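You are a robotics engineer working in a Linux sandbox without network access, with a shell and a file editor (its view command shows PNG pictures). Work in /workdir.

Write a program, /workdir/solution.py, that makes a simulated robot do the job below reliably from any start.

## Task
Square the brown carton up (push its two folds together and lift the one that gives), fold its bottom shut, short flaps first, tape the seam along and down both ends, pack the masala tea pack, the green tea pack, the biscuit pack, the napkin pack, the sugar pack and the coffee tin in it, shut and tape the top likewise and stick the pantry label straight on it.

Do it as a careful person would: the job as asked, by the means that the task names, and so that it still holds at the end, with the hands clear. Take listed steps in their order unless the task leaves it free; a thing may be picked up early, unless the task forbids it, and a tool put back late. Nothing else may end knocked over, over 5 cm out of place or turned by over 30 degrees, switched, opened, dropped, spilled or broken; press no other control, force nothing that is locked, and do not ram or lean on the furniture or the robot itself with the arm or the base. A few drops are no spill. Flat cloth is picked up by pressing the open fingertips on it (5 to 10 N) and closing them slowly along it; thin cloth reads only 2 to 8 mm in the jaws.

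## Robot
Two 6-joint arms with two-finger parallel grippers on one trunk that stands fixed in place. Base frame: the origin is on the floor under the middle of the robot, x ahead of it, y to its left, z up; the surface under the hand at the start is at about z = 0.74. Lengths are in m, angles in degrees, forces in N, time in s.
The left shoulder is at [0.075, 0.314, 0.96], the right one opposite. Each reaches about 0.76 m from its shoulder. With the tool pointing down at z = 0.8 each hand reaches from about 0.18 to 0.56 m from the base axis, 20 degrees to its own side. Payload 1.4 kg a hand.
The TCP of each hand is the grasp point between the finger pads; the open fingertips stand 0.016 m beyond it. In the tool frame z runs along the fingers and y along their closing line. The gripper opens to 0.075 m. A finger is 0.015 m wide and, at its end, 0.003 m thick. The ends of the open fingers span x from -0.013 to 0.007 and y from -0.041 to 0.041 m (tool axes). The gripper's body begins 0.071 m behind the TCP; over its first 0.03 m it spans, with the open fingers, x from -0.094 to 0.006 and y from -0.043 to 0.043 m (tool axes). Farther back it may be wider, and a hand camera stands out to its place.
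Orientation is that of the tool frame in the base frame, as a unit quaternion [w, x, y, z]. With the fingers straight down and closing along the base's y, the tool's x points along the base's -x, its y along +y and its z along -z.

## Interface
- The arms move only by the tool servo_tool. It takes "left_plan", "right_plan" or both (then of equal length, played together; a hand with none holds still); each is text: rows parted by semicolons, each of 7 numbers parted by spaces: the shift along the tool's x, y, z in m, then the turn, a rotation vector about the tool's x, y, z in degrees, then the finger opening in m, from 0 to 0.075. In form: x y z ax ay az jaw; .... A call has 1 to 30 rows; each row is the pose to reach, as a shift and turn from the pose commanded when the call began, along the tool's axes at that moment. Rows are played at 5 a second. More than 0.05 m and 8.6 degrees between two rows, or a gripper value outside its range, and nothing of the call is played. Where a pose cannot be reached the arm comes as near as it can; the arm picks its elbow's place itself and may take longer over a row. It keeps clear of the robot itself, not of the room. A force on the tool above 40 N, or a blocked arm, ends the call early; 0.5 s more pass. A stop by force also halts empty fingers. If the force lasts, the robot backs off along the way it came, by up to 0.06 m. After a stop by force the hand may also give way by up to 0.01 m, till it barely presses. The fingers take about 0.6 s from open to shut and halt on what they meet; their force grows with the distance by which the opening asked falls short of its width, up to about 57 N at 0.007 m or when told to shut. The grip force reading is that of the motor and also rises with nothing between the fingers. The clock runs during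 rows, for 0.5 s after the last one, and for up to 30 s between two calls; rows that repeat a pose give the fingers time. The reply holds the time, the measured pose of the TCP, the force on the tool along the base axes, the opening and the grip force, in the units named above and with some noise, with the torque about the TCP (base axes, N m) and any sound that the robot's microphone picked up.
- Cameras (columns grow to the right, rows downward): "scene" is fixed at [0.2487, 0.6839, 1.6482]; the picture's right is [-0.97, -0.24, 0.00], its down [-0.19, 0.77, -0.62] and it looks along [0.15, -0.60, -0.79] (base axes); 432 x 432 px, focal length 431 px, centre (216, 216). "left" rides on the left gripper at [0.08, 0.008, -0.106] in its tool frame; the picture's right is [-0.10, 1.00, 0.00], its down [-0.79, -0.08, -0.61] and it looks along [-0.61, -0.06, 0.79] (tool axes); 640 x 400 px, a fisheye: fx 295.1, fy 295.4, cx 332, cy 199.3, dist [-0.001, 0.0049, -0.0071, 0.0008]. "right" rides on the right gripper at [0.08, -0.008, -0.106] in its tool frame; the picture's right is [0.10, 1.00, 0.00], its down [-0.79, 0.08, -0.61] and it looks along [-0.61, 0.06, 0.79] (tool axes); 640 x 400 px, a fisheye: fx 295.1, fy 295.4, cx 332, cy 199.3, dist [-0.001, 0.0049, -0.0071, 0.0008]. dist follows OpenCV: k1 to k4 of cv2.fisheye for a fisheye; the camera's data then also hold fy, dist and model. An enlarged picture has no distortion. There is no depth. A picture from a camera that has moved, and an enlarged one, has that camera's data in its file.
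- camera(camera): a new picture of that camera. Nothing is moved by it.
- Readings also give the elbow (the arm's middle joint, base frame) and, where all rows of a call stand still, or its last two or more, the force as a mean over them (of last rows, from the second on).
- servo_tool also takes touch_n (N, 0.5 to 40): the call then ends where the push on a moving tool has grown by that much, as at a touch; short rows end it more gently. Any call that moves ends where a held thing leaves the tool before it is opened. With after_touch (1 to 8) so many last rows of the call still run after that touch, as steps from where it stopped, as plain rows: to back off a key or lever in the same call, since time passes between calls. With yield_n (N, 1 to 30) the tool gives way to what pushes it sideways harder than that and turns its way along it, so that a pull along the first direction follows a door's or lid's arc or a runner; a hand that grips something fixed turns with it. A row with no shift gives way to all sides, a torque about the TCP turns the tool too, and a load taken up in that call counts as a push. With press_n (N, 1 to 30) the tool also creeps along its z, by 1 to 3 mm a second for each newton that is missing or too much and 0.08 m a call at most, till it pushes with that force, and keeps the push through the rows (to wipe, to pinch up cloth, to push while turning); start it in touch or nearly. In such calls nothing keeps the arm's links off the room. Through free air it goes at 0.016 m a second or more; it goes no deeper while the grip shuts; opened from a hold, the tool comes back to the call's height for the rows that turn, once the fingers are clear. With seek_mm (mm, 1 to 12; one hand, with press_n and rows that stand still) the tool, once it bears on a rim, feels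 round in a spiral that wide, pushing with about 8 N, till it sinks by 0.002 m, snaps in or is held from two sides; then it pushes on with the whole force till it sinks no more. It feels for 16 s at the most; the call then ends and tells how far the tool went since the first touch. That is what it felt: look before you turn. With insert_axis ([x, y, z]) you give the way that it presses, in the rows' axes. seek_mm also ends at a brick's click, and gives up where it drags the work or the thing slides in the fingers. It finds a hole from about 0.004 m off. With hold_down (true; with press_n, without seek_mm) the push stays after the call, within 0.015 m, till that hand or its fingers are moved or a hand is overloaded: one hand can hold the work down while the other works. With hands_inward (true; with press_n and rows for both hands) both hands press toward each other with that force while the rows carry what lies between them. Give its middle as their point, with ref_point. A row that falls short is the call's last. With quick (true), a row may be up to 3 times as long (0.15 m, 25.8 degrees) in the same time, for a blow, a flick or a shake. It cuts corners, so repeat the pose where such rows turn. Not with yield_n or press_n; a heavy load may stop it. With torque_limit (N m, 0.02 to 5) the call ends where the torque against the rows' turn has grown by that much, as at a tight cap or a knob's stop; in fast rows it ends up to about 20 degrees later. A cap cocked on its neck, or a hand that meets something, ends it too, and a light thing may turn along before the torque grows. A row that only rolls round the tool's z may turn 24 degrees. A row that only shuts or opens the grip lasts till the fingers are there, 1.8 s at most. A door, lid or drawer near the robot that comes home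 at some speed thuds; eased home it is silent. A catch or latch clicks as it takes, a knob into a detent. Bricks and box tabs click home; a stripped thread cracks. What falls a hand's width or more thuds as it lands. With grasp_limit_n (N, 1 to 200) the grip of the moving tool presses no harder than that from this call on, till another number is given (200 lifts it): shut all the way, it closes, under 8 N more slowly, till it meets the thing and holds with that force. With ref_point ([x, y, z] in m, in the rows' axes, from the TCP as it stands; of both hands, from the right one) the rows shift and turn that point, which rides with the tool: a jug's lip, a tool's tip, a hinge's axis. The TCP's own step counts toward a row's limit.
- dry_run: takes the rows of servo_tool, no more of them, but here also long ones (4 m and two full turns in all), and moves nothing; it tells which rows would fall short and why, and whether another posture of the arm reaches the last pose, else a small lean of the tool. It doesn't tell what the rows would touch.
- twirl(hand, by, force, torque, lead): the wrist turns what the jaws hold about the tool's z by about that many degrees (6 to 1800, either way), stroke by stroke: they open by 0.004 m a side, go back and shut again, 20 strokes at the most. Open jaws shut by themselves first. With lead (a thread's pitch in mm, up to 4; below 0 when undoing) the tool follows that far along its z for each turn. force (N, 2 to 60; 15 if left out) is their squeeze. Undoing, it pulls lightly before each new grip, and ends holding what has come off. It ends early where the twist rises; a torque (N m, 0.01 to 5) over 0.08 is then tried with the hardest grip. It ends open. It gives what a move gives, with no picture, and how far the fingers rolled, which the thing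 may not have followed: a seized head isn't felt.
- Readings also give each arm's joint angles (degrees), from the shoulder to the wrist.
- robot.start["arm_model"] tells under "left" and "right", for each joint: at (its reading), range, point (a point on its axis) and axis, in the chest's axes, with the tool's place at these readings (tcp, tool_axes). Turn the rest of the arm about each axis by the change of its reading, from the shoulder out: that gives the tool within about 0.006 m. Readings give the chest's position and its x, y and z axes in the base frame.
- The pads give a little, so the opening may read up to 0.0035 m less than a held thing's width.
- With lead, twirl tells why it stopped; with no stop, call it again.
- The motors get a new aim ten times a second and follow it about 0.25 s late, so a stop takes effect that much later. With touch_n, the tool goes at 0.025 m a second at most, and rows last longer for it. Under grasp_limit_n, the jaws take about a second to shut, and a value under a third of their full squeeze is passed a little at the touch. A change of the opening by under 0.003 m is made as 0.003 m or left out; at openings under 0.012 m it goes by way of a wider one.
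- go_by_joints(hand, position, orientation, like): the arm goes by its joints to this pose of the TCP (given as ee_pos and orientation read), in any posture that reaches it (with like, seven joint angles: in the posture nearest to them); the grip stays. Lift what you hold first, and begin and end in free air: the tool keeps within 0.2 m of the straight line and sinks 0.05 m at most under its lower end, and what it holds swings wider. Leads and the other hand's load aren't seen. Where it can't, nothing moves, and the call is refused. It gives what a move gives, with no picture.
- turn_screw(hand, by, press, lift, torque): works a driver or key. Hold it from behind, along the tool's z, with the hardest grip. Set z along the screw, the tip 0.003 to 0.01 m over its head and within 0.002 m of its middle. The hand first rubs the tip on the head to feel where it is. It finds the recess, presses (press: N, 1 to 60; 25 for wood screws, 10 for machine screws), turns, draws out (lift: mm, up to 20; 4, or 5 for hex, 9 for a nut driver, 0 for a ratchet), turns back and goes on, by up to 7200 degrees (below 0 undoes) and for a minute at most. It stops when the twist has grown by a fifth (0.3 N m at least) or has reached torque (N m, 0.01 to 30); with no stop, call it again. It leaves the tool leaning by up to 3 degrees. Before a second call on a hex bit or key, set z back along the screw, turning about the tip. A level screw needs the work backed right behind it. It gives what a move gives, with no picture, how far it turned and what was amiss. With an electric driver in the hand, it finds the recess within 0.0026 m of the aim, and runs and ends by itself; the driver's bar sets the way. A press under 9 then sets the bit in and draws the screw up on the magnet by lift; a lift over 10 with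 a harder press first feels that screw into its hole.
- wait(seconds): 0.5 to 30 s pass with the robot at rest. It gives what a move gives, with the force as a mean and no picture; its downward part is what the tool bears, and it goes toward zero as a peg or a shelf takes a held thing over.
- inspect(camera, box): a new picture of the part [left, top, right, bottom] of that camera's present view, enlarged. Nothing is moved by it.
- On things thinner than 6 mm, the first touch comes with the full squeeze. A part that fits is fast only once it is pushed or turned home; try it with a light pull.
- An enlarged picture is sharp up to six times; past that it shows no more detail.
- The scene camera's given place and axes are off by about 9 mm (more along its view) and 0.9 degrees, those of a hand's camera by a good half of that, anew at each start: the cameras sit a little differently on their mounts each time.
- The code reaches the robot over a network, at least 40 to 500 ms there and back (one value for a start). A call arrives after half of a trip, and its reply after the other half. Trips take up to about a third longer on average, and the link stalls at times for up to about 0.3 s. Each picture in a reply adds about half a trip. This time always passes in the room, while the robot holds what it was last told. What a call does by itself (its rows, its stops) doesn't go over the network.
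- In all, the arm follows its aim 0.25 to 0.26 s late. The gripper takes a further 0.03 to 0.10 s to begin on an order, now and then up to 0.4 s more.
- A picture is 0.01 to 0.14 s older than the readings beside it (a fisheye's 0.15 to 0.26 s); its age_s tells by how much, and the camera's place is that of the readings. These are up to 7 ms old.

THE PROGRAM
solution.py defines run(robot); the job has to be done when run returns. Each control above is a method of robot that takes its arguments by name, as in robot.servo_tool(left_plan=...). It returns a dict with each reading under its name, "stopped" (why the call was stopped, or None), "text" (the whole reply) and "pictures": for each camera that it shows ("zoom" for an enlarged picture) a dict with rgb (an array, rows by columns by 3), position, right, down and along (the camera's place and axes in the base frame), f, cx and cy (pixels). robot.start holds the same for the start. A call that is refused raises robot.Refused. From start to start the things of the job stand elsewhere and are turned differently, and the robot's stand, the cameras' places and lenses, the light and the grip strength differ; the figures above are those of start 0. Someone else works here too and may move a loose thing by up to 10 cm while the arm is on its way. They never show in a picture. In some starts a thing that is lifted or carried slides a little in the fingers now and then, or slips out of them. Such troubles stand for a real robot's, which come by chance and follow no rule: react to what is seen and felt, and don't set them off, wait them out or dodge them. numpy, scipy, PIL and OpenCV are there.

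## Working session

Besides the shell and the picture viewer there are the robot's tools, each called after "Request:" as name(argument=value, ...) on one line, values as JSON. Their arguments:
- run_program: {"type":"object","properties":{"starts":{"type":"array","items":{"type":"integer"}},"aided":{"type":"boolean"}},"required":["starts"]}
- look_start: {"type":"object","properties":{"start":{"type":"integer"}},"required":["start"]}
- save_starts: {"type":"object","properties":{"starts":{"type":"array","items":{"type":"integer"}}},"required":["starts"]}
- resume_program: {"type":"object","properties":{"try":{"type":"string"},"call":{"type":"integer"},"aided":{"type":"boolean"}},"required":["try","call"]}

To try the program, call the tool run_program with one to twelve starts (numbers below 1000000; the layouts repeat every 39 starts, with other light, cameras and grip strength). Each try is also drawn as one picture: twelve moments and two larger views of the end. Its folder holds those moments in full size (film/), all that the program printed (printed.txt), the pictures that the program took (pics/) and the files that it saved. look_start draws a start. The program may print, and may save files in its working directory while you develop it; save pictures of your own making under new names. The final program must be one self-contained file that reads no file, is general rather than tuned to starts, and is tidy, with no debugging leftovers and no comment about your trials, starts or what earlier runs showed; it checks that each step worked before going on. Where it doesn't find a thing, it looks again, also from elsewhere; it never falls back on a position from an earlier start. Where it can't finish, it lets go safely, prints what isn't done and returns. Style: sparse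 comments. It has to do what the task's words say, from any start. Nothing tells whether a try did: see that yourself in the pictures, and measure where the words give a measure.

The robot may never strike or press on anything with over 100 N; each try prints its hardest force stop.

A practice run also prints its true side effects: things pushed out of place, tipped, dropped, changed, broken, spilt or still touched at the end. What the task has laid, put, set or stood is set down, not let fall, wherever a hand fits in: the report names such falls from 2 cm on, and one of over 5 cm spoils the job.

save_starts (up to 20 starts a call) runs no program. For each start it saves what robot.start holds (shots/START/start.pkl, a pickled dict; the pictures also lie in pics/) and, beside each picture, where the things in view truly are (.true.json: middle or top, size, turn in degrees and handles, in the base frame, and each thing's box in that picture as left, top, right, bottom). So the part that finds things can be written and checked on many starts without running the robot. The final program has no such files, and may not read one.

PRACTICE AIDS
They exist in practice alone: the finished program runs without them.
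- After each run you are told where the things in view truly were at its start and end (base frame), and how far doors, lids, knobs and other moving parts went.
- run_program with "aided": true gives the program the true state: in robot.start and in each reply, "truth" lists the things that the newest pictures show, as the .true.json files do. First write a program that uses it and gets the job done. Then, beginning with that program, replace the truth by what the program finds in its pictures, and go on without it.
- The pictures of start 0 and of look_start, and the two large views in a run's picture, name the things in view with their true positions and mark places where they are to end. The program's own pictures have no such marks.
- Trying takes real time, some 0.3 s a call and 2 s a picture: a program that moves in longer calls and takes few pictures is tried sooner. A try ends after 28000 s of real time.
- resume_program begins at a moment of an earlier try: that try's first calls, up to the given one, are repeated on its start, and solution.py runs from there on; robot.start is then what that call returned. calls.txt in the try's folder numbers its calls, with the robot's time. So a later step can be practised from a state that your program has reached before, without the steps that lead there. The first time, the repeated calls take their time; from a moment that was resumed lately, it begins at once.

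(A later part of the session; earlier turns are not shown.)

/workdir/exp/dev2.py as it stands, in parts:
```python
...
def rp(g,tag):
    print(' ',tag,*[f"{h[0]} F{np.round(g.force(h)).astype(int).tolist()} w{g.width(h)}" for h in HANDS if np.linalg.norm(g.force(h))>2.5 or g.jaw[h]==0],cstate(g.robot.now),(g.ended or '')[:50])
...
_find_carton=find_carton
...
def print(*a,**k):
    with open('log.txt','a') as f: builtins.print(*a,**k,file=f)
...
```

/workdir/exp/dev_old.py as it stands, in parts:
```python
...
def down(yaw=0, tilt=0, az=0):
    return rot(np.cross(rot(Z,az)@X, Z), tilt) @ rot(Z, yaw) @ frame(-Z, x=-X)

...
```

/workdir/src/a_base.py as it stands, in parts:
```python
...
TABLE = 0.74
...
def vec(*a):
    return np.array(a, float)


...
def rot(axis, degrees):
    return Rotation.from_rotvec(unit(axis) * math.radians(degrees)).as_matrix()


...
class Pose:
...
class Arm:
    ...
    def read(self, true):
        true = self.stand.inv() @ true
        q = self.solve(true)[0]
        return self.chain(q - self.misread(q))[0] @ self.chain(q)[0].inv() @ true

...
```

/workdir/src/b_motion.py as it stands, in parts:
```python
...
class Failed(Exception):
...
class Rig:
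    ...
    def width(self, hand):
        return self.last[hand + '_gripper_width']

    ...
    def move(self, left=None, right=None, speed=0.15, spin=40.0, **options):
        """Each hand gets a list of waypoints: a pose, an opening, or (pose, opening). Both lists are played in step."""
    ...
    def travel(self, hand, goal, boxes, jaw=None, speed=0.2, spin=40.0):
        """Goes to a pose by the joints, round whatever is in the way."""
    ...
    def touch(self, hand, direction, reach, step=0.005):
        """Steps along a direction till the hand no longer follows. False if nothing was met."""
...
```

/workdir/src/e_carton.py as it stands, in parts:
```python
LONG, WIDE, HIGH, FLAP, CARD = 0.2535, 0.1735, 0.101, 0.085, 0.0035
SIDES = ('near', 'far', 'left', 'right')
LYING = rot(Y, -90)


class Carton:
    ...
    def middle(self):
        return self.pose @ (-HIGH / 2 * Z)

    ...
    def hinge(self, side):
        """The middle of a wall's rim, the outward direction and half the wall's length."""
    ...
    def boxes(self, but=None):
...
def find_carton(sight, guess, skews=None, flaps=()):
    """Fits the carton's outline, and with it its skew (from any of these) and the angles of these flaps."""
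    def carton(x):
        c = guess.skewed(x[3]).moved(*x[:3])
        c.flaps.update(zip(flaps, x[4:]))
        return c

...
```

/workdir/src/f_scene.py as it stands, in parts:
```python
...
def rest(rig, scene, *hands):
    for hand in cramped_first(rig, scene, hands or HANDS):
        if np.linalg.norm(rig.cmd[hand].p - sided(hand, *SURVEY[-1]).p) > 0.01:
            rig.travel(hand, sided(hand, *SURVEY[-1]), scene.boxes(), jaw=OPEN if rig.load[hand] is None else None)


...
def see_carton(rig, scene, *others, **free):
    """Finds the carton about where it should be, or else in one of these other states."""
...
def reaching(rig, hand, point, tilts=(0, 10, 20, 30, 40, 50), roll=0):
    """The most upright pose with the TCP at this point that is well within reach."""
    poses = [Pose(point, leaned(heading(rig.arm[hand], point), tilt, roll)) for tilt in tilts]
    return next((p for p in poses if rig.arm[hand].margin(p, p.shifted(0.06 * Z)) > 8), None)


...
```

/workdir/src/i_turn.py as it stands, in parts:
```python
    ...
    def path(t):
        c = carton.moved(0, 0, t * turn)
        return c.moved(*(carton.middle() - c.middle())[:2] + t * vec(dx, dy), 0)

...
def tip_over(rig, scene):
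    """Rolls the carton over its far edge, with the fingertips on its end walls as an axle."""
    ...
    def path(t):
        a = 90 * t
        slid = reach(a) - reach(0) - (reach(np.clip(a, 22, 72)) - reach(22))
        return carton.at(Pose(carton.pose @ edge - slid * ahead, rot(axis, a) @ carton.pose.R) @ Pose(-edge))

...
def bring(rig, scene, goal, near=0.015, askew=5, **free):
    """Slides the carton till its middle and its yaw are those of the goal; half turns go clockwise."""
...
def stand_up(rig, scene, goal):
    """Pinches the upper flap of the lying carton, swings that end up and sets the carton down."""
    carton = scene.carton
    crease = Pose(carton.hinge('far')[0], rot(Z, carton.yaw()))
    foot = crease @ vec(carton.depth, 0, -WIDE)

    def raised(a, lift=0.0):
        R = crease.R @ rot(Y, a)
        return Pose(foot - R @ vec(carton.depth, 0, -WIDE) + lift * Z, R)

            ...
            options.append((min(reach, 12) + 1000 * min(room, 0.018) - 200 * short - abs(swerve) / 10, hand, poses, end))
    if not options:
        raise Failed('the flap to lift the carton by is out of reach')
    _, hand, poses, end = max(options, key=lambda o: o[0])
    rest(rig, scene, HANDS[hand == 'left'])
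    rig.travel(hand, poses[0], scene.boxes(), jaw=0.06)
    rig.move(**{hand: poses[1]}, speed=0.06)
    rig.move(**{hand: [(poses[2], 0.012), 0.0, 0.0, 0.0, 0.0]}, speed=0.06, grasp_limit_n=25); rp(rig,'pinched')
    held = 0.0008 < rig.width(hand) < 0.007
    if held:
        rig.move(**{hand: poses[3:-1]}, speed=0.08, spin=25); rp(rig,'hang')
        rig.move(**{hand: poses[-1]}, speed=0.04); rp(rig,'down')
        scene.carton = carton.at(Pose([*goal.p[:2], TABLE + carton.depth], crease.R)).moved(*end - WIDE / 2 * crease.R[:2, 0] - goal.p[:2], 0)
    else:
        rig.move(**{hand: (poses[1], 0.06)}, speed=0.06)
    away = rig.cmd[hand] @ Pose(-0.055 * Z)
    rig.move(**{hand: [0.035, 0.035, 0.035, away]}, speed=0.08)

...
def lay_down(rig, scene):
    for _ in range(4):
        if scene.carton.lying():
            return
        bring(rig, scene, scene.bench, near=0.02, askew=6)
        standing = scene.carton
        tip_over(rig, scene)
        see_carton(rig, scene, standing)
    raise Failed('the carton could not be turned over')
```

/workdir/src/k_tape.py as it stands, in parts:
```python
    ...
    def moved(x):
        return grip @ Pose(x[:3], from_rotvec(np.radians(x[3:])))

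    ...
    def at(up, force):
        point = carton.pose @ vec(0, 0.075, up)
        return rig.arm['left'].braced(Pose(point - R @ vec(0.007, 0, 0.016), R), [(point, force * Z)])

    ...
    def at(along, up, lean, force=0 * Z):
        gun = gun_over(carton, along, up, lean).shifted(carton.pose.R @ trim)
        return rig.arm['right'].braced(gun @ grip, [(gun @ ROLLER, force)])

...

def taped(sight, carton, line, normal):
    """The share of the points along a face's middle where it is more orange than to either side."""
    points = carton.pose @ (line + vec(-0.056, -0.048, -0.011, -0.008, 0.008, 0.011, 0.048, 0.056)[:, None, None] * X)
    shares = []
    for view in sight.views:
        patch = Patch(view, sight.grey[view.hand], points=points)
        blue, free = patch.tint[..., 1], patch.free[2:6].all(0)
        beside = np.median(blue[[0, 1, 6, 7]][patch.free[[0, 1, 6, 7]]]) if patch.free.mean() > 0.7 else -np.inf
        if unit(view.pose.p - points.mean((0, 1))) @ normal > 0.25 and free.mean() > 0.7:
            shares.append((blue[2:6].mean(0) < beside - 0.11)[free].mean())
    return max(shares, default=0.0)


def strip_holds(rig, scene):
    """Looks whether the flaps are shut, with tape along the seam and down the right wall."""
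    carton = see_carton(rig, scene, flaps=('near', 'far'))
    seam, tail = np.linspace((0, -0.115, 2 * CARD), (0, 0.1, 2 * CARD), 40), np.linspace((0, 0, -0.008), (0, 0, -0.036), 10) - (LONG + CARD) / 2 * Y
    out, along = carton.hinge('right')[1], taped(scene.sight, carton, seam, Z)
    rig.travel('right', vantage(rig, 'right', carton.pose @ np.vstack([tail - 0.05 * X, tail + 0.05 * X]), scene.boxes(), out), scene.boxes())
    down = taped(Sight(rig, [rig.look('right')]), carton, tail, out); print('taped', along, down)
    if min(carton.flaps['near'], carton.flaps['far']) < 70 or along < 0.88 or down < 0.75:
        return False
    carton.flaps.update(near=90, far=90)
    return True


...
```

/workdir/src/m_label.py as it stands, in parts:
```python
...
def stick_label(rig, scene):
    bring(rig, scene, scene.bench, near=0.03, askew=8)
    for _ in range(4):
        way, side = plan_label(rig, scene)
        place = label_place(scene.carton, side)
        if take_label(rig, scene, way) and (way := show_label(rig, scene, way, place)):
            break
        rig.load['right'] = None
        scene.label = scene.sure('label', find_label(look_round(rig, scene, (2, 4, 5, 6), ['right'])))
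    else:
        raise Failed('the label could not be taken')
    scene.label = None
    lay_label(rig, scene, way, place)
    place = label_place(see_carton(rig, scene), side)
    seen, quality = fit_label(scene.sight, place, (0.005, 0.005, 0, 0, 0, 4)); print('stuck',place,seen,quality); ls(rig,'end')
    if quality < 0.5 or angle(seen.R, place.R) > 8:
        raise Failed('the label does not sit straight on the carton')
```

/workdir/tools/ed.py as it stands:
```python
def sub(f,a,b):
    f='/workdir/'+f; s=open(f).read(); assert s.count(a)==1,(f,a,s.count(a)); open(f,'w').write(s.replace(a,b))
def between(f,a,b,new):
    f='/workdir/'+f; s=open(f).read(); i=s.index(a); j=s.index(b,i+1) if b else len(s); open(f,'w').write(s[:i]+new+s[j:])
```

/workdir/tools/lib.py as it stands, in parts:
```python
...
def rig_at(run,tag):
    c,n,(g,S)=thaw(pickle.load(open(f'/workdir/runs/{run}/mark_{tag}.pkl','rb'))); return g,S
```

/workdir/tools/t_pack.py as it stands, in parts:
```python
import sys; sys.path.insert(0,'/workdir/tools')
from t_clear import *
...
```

```bash
cd /workdir
cat > /tmp/e.py <<'EOF'
import sys; sys.path.insert(0,'/workdir/tools')
from ed import *
sub('src/i_turn.py','''    """Pinches the upper flap of the lying carton, swings that end up and sets the carton down."""''','''    """Pinches the upper flap of the lying carton, swings that end up and sets the carton down. True if the flap was held to the end."""''')
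between('src/i_turn.py',"    held = 0.0008 < rig.width(hand) < 0.007\n",None,'''    if 0.0015 < rig.width(hand) < 0.007:
        rig.move(**{hand: poses[3:-1]}, speed=0.08, spin=25) or rig.move(**{hand: poses[-1]}, speed=0.04); rp(rig,'down')
        scene.carton = carton.at(Pose([*goal.p[:2], TABLE + carton.depth], crease.R)).moved(*end - WIDE / 2 * crease.R[:2, 0] - goal.p[:2], 0)
    else:
        rig.move(**{hand: (poses[1], 0.06)}, speed=0.06)
    held = 0.0015 < rig.width(hand) < 0.007 and not rig.ended
    rig.move(**{hand: [0.035, 0.035, 0.035, rig.cmd[hand] @ Pose(-0.055 * Z)]}, speed=0.08)
    return held


def open_on_top(rig, scene):
    """Feels for a wall over the carton's middle; with one end shut it has the same outline standing as lying."""
    above = reaching(rig, 'left', vec(*scene.carton.middle()[:2], TABLE + WIDE + 0.06))
    if above is None:
        raise Failed('the carton is out of reach')
    rest(rig, scene, 'right')
    rig.travel('left', above, scene.boxes(), jaw=0.0)
    met = rig.touch('left', -Z, 0.07)
    rig.move(left=above)
    return not met


def set_on_end(rig, scene, goal):
    scene.creased = []
    for _ in range(5):
        lying = scene.carton
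        if not lying.lying():
            return
        held = stand_up(rig, scene, goal)
        standing = scene.carton
        see_carton(rig, scene, *[lying] * (not held), skews=None if lying.shut else (0,))
        if lying.shut and not held and not standing.lying():
            state = standing if open_on_top(rig, scene) else lying
            scene.carton = state.moved(*(scene.carton.middle() - state.middle())[:2], 0)
            see_carton(rig, scene)
    raise Failed('the carton could not be stood up')


def lay_down(rig, scene):
    for _ in range(4):
        if scene.carton.lying():
            return
        bring(rig, scene, scene.bench, near=0.02, askew=6)
        standing = scene.carton
        tip_over(rig, scene)
        see_carton(rig, scene, standing)
        upright = find_carton(scene.sight, standing.moved(*(scene.carton.middle() - standing.middle())[:2], 0))[0]
        lying = standing.tipped()
        print('tape on top',taped(scene.sight, upright, SEAM, Z))
        scene.carton = upright if taped(scene.sight, upright, SEAM, Z) > 0.7 else lying
    raise Failed('the carton could not be turned over')
''')
between('src/i_turn.py',"        see_carton(rig, scene, standing)\n        upright","    raise Failed('the carton could not be turned over')",'''        see_carton(rig, scene)
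        upright = find_carton(scene.sight, standing.moved(*(scene.carton.middle() - standing.middle())[:2], 0))[0]; print('tape on top',taped(scene.sight, upright, SEAM, Z))
        if taped(scene.sight, upright, SEAM, Z) > 0.7:
            scene.carton = upright
''')
sub('src/k_tape.py',"""    seam, tail = np.linspace((0, -0.115, 2 * CARD), (0, 0.1, 2 * CARD), 40), np.linspace((0, 0, -0.008), (0, 0, -0.036), 10) - (LONG + CARD) / 2 * Y
    out, along = carton.hinge('right')[1], taped(scene.sight, carton, seam, Z)
""","""    tail = np.linspace((0, 0, -0.008), (0, 0, -0.036), 10) - (LONG + CARD) / 2 * Y
    out, along = carton.hinge('right')[1], taped(scene.sight, carton, SEAM, Z)
""")
s=open('/workdir/src/k_tape.py').read(); i=s.index('def taped('); j=s.index('def strip_holds(')
open('/workdir/src/k_tape.py','w').write(s[:i]+s[j:])
open('/workdir/src/e_carton.py','a').write('\n\n'+s[i:j].rstrip()+'\n')
sub('src/e_carton.py',"LYING = rot(Y, -90)\n","LYING = rot(Y, -90)\nSEAM = np.linspace((0, -0.115, 2 * CARD), (0, 0.1, 2 * CARD), 40)\n")
EOF
python3 /tmp/e.py; cat > /tmp/t.py <<'EOF'
import sys,time; sys.path.insert(0,'/workdir/tools')
from lib import *
for run in sorted(glob.glob('/workdir/runs/10[46]_start*')):
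    try: marks={l.split()[0]:int(l.split()[1]) for l in open(run+'/marks.txt')}
    except Exception: continue
    if 'side' not in marks: continue
    g,S0_=rig_at(run.split('/')[-1],'strip2'); g,S=rig_at(run.split('/')[-1],'side')
    st=S0_.carton; o=[]
    for sc in (S,S0_):
        up,q=_find_carton(sc.sight,st.moved(*(sc.carton.middle()-st.middle())[:2],0)); o.append((round(q,2),round(taped(sc.sight,up,SEAM,Z),2)))
    print(run[-8:],'lying',o[0],'standing',o[1])
EOF
python3 /tmp/t.py 2>&1 | sed 's/np.float[0-9]*//g' | tail -14
```

```text
Traceback (most recent call last):
  File "/tmp/t.py", line 10, in <module>
    up,q=_find_carton(sc.sight,st.moved(*(sc.carton.middle()-st.middle())[:2],0)); o.append((round(q,2),round(taped(sc.sight,up,SEAM,Z),2)))
         ^^^^^^^^^^^^
NameError: name '_find_carton' is not defined
```

```bash
cd /workdir && wc -l src/*.py && cat /tmp/t.py
```

```text
   244 src/a_base.py
    42 src/a_view.py
   229 src/b_motion.py
   148 src/c_calibrate.py
   240 src/d_vision.py
   102 src/e_carton.py
   181 src/f_scene.py
   277 src/g_goods.py
   135 src/h_square.py
   190 src/i_turn.py
   202 src/j_flaps.py
   296 src/k_tape.py
   117 src/l_pack.py
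   119 src/m_label.py
    65 src/z_run.py
  2587 total
import sys,time; sys.path.insert(0,'/workdir/tools')
from lib import *
for run in sorted(glob.glob('/workdir/runs/10[46]_start*')):
    try: marks={l.split()[0]:int(l.split()[1]) for l in open(run+'/marks.txt')}
    except Exception: continue
    if 'side' not in marks: continue
    g,S0_=rig_at(run.split('/')[-1],'strip2'); g,S=rig_at(run.split('/')[-1],'side')
    st=S0_.carton; o=[]
    for sc in (S,S0_):
        up,q=_find_carton(sc.sight,st.moved(*(sc.carton.middle()-st.middle())[:2],0)); o.append((round(q,2),round(taped(sc.sight,up,SEAM,Z),2)))
    print(run[-8:],'lying',o[0],'standing',o[1])
```

```bash
cd /workdir && cat src/e_carton.py src/f_scene.py
```

```text
LONG, WIDE, HIGH, FLAP, CARD = 0.2535, 0.1735, 0.101, 0.085, 0.0035
SIDES = ('near', 'far', 'left', 'right')
LYING = rot(Y, -90)
SEAM = np.linspace((0, -0.115, 2 * CARD), (0, 0.1, 2 * CARD), 40)


class Carton:
    """Its frame is at the middle of the rim that is up or faces the robot: z out of that end, y along the long walls."""

    def __init__(self, pose, skew=0.0, flaps=None, shut=False):
        self.pose, self.skew, self.shut = pose, skew, shut
        self.flaps = dict.fromkeys(SIDES, 0.0) | (flaps or {})
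        self.depth = HIGH + (0.002 if shut else FLAP)

    def at(self, pose):
        return Carton(pose, self.skew, self.flaps, self.shut)

    def moved(self, dx, dy, turn):
        return self.at(Pose(self.pose.p + (dx, dy, 0), rot(Z, turn) @ self.pose.R))

    def skewed(self, skew):
        """The carton leaning by this much; a wall that lies on the table stays in place."""
        shift = WIDE / 2 * self.pose.R[2, 0] * vec(cosd(skew) - cosd(self.skew), sind(skew) - sind(self.skew), 0)
        return Carton(self.pose @ Pose(shift), skew, self.flaps, self.shut)

    def renamed(self):
        """The same carton, with its sides named anew after it was turned half round."""
        flaps = {side: self.flaps[SIDES[k ^ 1]] for k, side in enumerate(SIDES)}
        return Carton(self.pose @ Pose(0 * Z, rot(Z, 180)), self.skew, flaps, self.shut)

    def lying(self):
        return self.pose.R[2, 2] < 0.5

    def middle(self):
        return self.pose @ (-HIGH / 2 * Z)

    def yaw(self):
        return math.degrees(math.atan2(-self.pose.R[0, 1], self.pose.R[1, 1]))

    def hinge(self, side):
        """The middle of a wall's rim, the outward direction and half the wall's length."""
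        x, y, z = self.pose.R.T
        across = cosd(self.skew) * x + sind(self.skew) * y
        s = 1 if side in ('far', 'left') else -1
        if side in ('near', 'far'):
            return self.pose.p + s * WIDE / 2 * across, s * x, LONG / 2
        return self.pose.p + s * LONG / 2 * y, s * cross(z, across), WIDE / 2

    def boxes(self, but=None):
        boxes, z = [], self.pose.R[:, 2]
        for side in SIDES:
            middle, out, half = self.hinge(side)
            boxes.append((Pose(middle - self.depth / 2 * z, frame(z, x=out)), vec(0.002, half, self.depth / 2)))
            up = cosd(self.flaps[side]) * z - sind(self.flaps[side]) * out
            if side != but:
                boxes.append((Pose(middle + FLAP / 2 * up, frame(up, y=cross(z, out))), vec(0.002, half, FLAP / 2)))
        return boxes

    def outline(self):
        """The convex parts that make up what is seen of it."""
        parts, rim, z = [], [], self.pose.R[:, 2]
        for side in SIDES:
            middle, out, half = self.hinge(side)
            ends = middle + CARD / 2 * out + np.outer((1, -1), cross(z, out)) * half
            parts.append(np.vstack([ends, ends + FLAP * (cosd(self.flaps[side]) * z - sind(self.flaps[side]) * out)]))
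            rim += [ends, ends - self.depth * z]
        return parts + [np.vstack(rim)]


def find_carton(sight, guess, skews=None, flaps=()):
    """Fits the carton's outline, and with it its skew (from any of these) and the angles of these flaps."""
    def carton(x):
        c = guess.skewed(x[3]).moved(*x[:3])
        c.flaps.update(zip(flaps, x[4:]))
        return c

    def evidence(p):
        card = p.like('card', 'orange') if guess.flaps['near'] > 80 or guess.shut else p.like('card')
        return 2 * card - 1 + p.dark * (1 - card)

    patches = sight.patches(guess.middle(), 0.25, 288, 6)
    rest = vec(*[guess.flaps[side] for side in flaps])
    shifts = ((0, 0), (0.04, 0), (-0.04, 0), (0, 0.04), (0, -0.04))
    fit = Fit(patches, evidence, lambda x: carton(x).outline(),
              [(*d, turn, skew, *rest) for d in shifts for turn in (0, -12, 12) for skew in skews or [guess.skew]],
              [0.01, 0.01, 4, 4 * bool(skews)] + [10] * len(flaps), lambda x: 1e-7 * np.sum((x[4:] - rest) ** 2))
    return carton(fit.x), fit.quality


def taped(sight, carton, line, normal):
    """The share of the points along a face's middle where it is more orange than to either side."""
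    points = carton.pose @ (line + vec(-0.056, -0.048, -0.011, -0.008, 0.008, 0.011, 0.048, 0.056)[:, None, None] * X)
    shares = []
    for view in sight.views:
        patch = Patch(view, sight.grey[view.hand], points=points)
        blue, free = patch.tint[..., 1], patch.free[2:6].all(0)
        beside = np.median(blue[[0, 1, 6, 7]][patch.free[[0, 1, 6, 7]]]) if patch.free.mean() > 0.7 else -np.inf
        if unit(view.pose.p - points.mean((0, 1))) @ normal > 0.25 and free.mean() > 0.7:
            shares.append((blue[2:6].mean(0) < beside - 0.11)[free].mean())
    return max(shares, default=0.0)


def find_placard(points):
    """A box round the leaning board at the back, from the points seen on it."""
    points = points[(points[:, 2] > 0.79) & (points[:, 2] < 1.02) & (points[:, 0] > 0.5) & (points[:, 0] < 1.0) & (np.abs(points[:, 1] - 0.05) < 0.42)]
    if len(points) < 20:
        return []
    terms = np.c_[np.ones(len(points)), points[:, 1:] - (0, TABLE)]
    plane = least_squares(lambda c: (terms @ c - points[:, 0]) / 0.003, (np.median(points[:, 0]) - 0.06, 0, 0.4), loss='cauchy').x
    on = points[np.abs(terms @ plane - points[:, 0]) < 0.008]
    y = np.percentile(on[:, 1], (2, 98)).mean()
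    foot = Pose([plane[0] + plane[1] * y, y, TABLE], frame(vec(plane[2], 0, 1), y=vec(plane[1], 1, 0)))
    return [box_of(foot, block((0, -0.225, 0), (0.1, 0.225, 0.3)))]


class Scene:
    """Where the things on the table are."""

    def __init__(self, rig, views, points):
        sight = Sight(rig, views)
        self.fixed, self.goods, self.carton, self.creased = find_placard(points), {}, None, []
        self.sheet, self.label, self.sight = None, None, sight
        self.gun, self.gun_home, self.holster, self.grip = None, None, None, None
        self.sheet = self.sure('carton', find_sheet(sight))
        self.gun = self.sure('tape gun', find_gun(sight, self.boxes()))
        self.label = self.sure('label', find_label(sight))
        self.fixed.append(box_of(self.label, FEEDER))
        for name in GOODS:
            self.goods[name] = self.sure(name, find_good(sight, name, self.boxes()))
        corners = np.vstack([pose @ (CORNERS * half) for pose, half in self.boxes()[len(self.fixed):]])
        self.low, self.high = corners[:, :2].min(0), corners[:, :2].max(0)
        bare = sight.plan(TABLE, lambda p: p.table)[30:90].mean(0) > 0.5
        self.high[1] = max(y for y, ok in zip(TABLETOP[0, :, 1], bare) if y < self.high[1] + (0.16 if ok else 0.0))
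        self.low[0] = max(self.low[0], 0.19)

    @staticmethod
    def sure(name, found):
        if found[1] < 0.5:
            raise Failed(f'the {name} was not found')
        return found[0]

    def boxes(self, *but):
        boxes = list(self.fixed) + [(pose, GOODS[name][1] / 2) for name, pose in self.goods.items() if name not in but]
        if self.sheet is not None and 'carton' not in but:
            boxes.append(box_of(self.sheet, SHEET[0]))
        if self.carton is not None and 'carton' not in but:
            boxes += self.carton.boxes()
        if self.gun is not None and 'gun' not in but:
            boxes += [box_of(self.gun, part) for part in GUN + [GUN_HEAD]]
        if self.label is not None and 'label' not in but:
            boxes.append(box_of(self.label, LABEL))
        return boxes

    def on_sheet(self, point, margin=0.0):
        return self.sheet is not None and gap(np.r_[point[:2], TABLE, 0][None], [(box_of(self.sheet, SHEET[0])[0], vec(0.1355, 0.2115, 1))]) < -margin

    def inland(self, points):
        """How far points lie within the part of the table that is known to bear things."""
        return np.minimum(points[..., :2] - self.low, self.high - points[..., :2]).min(-1)


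def heading(arm, point):
    return math.degrees(math.atan2(point[1] - arm.base[1], point[0] - arm.base[0]))


def cramped_first(rig, scene, hands):
    return sorted(hands, key=lambda hand: min(rig.arm[hand].margin(rig.cmd[hand]), 20) + 1000 * min(rig.room(hand, rig.joints(hand), scene.boxes()), 0.03))


def rest(rig, scene, *hands):
    for hand in cramped_first(rig, scene, hands or HANDS):
        if np.linalg.norm(rig.cmd[hand].p - sided(hand, *SURVEY[-1]).p) > 0.01:
            rig.travel(hand, sided(hand, *SURVEY[-1]), scene.boxes(), jaw=OPEN if rig.load[hand] is None else None)


def meet(rig, scene, goals, jaw=0.0):
    """Both hands go to their poses, the first after the second has made way."""
    first, second = goals
    arm = rig.arm[first]
    if gap_between(arm.balls(arm.solve(goals[first])[0], rig.shape(first, OPEN)), rig.balls[second]) < 0.03:
        rest(rig, scene, second)
    for hand, goal in goals.items():
        rig.travel(hand, goal, scene.boxes(), jaw=jaw)


def vantage(rig, hand, points, boxes, normal=None):
    """A free pose from which the hand's camera has these points in view, and faces their normal if one is given."""
    arm, mount, lens, s = rig.arm[hand], rig.mount[hand], rig.lens[hand], 1 if hand == 'left' else -1
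    here, options = arm.solve(rig.cmd[hand])[0], []
    for swerve, tilt, roll, far in itertools.product((0, -15, 15, -30, -45), (25, 40, 55, 70), range(-60, 61, 30), (0.3, 0.36, 0.42, 0.48)):
        aim = leaned(heading(arm, points.mean(0)) + s * swerve, tilt, s * roll)
        pose = Pose(points.mean(0) - far * aim[:, 2] - aim @ rot(Y, 22) @ mount.p, aim @ rot(Y, 22))
        q, reach = arm.solve(pose)
        if reach > 8:
            seen = lens.sample(lens.pose @ (pose @ mount).inv() @ points[None], lens.free.astype(np.float32)).mean()
            seen += 0 if normal is None else min(-aim[:, 2] @ normal, 0.7)
            options.append((seen - 0.5 * far - abs(swerve) / 300 - np.abs(q - here).max() / 1500, q, pose))
    options.sort(key=lambda o: -o[0])
    return next((pose for _, q, pose in options if rig.room(hand, q, boxes, rig.shape(hand, OPEN)) > 0.03), sided(hand, *SURVEY[1]))


def overview(rig, scene, parts, hands=HANDS):
    """Each hand takes a picture of these shapes from its own side."""
    points = np.vstack(parts)
    for hand in cramped_first(rig, scene, hands):
        rig.travel(hand, vantage(rig, hand, points, scene.boxes()), scene.boxes(), jaw=OPEN)
    return Sight(rig, [rig.look(hand) for hand in hands])


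def see_carton(rig, scene, *others, **free):
    """Finds the carton about where it should be, or else in one of these other states."""
    for wider in (False, True):
        scene.sight = look_round(rig, scene) if wider else overview(rig, scene, scene.carton.outline())
        carton, quality = max((find_carton(scene.sight, guess, **free) for guess in (scene.carton, *others)), key=lambda f: f[1])
        if quality > 0.7:
            scene.carton = carton
            return carton
    raise Failed('the carton does not stand as it should')


def see_sheet(rig, scene):
    pose, quality = find_sheet(overview(rig, scene, [scene.sheet @ SHEET[0]]), scene.sheet)
    if quality < 0.7:
        pose, quality = find_sheet(look_round(rig, scene))
    if quality < 0.7:
        raise Failed('the flat carton was lost')
    scene.sheet = pose
    return pose


def look_round(rig, scene, postures=(1, 2, 4, 6), hands=HANDS):
    """New pictures of the whole table."""
    views = []
    rest(rig, scene)
    for hand in hands:
        for pose in (sided(hand, *SURVEY[k]) for k in postures):
            if rig.clearance(hand, pose, scene.boxes(), OPEN) > 0.02:
                rig.travel(hand, pose, scene.boxes(), jaw=OPEN)
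                views.append(rig.look(hand))
    return Sight(rig, views)


def reaching(rig, hand, point, tilts=(0, 10, 20, 30, 40, 50), roll=0):
    """The most upright pose with the TCP at this point that is well within reach."""
    poses = [Pose(point, leaned(heading(rig.arm[hand], point), tilt, roll)) for tilt in tilts]
    return next((p for p in poses if rig.arm[hand].margin(p, p.shifted(0.06 * Z)) > 8), None)


def feel_table(rig, scene):
    """Each hand touches the bare table at three places far apart."""
    touches, views, boxes = [], [], scene.boxes()
    for hand in HANDS:
        spots = [reaching(rig, hand, p + (TABLE + 0.016) * Z, (0, 10, 20)) for p in TABLETOP[::4, ::4][outside(boxes, 0.032)[::4, ::4]]
                 if scene.inland(p) > 0.015 and p[0] > 0.24]
        spots = [p for p in spots if p and rig.room(hand, rig.arm[hand].solve(p.shifted(0.03 * Z))[0], boxes, hand_shape(0.0)) > 0.022][::2]
        if len(spots) < 3:
            continue
        for spot in max(itertools.combinations(spots[::1 + len(spots) // 40], 3), key=lambda c: abs(cross(c[1].p - c[0].p, c[2].p - c[0].p)[2])):
            rig.travel(hand, spot.shifted(0.05 * Z), boxes, jaw=0.0)
            views.append(rig.look(hand))
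            rig.move(**{hand: spot.shifted(0.016 * Z)}, speed=0.08)
            if rig.touch(hand, -Z, 0.045):
                touches.append((hand, rig.reading(hand)))
            rig.move(**{hand: spot.shifted(0.06 * Z)})
        rest(rig, scene, hand)
    return touches, views


def take_stock(rig):
    """Checks the arms against what they see and feel, and finds the things."""
    for last in (False, True):
        views = survey(rig)
        points = calibrate(rig, views)
        rig.grey = {h: table_colour([v for v in views if v.hand == h]) for h in HANDS}
        rig.lens = {v.hand: v for v in views}
        try:
            touches, more = feel_table(rig, Scene(rig, views, points))
            return Scene(rig, views, calibrate(rig, views + more, touches))
        except Failed:
            if last:
                raise
```

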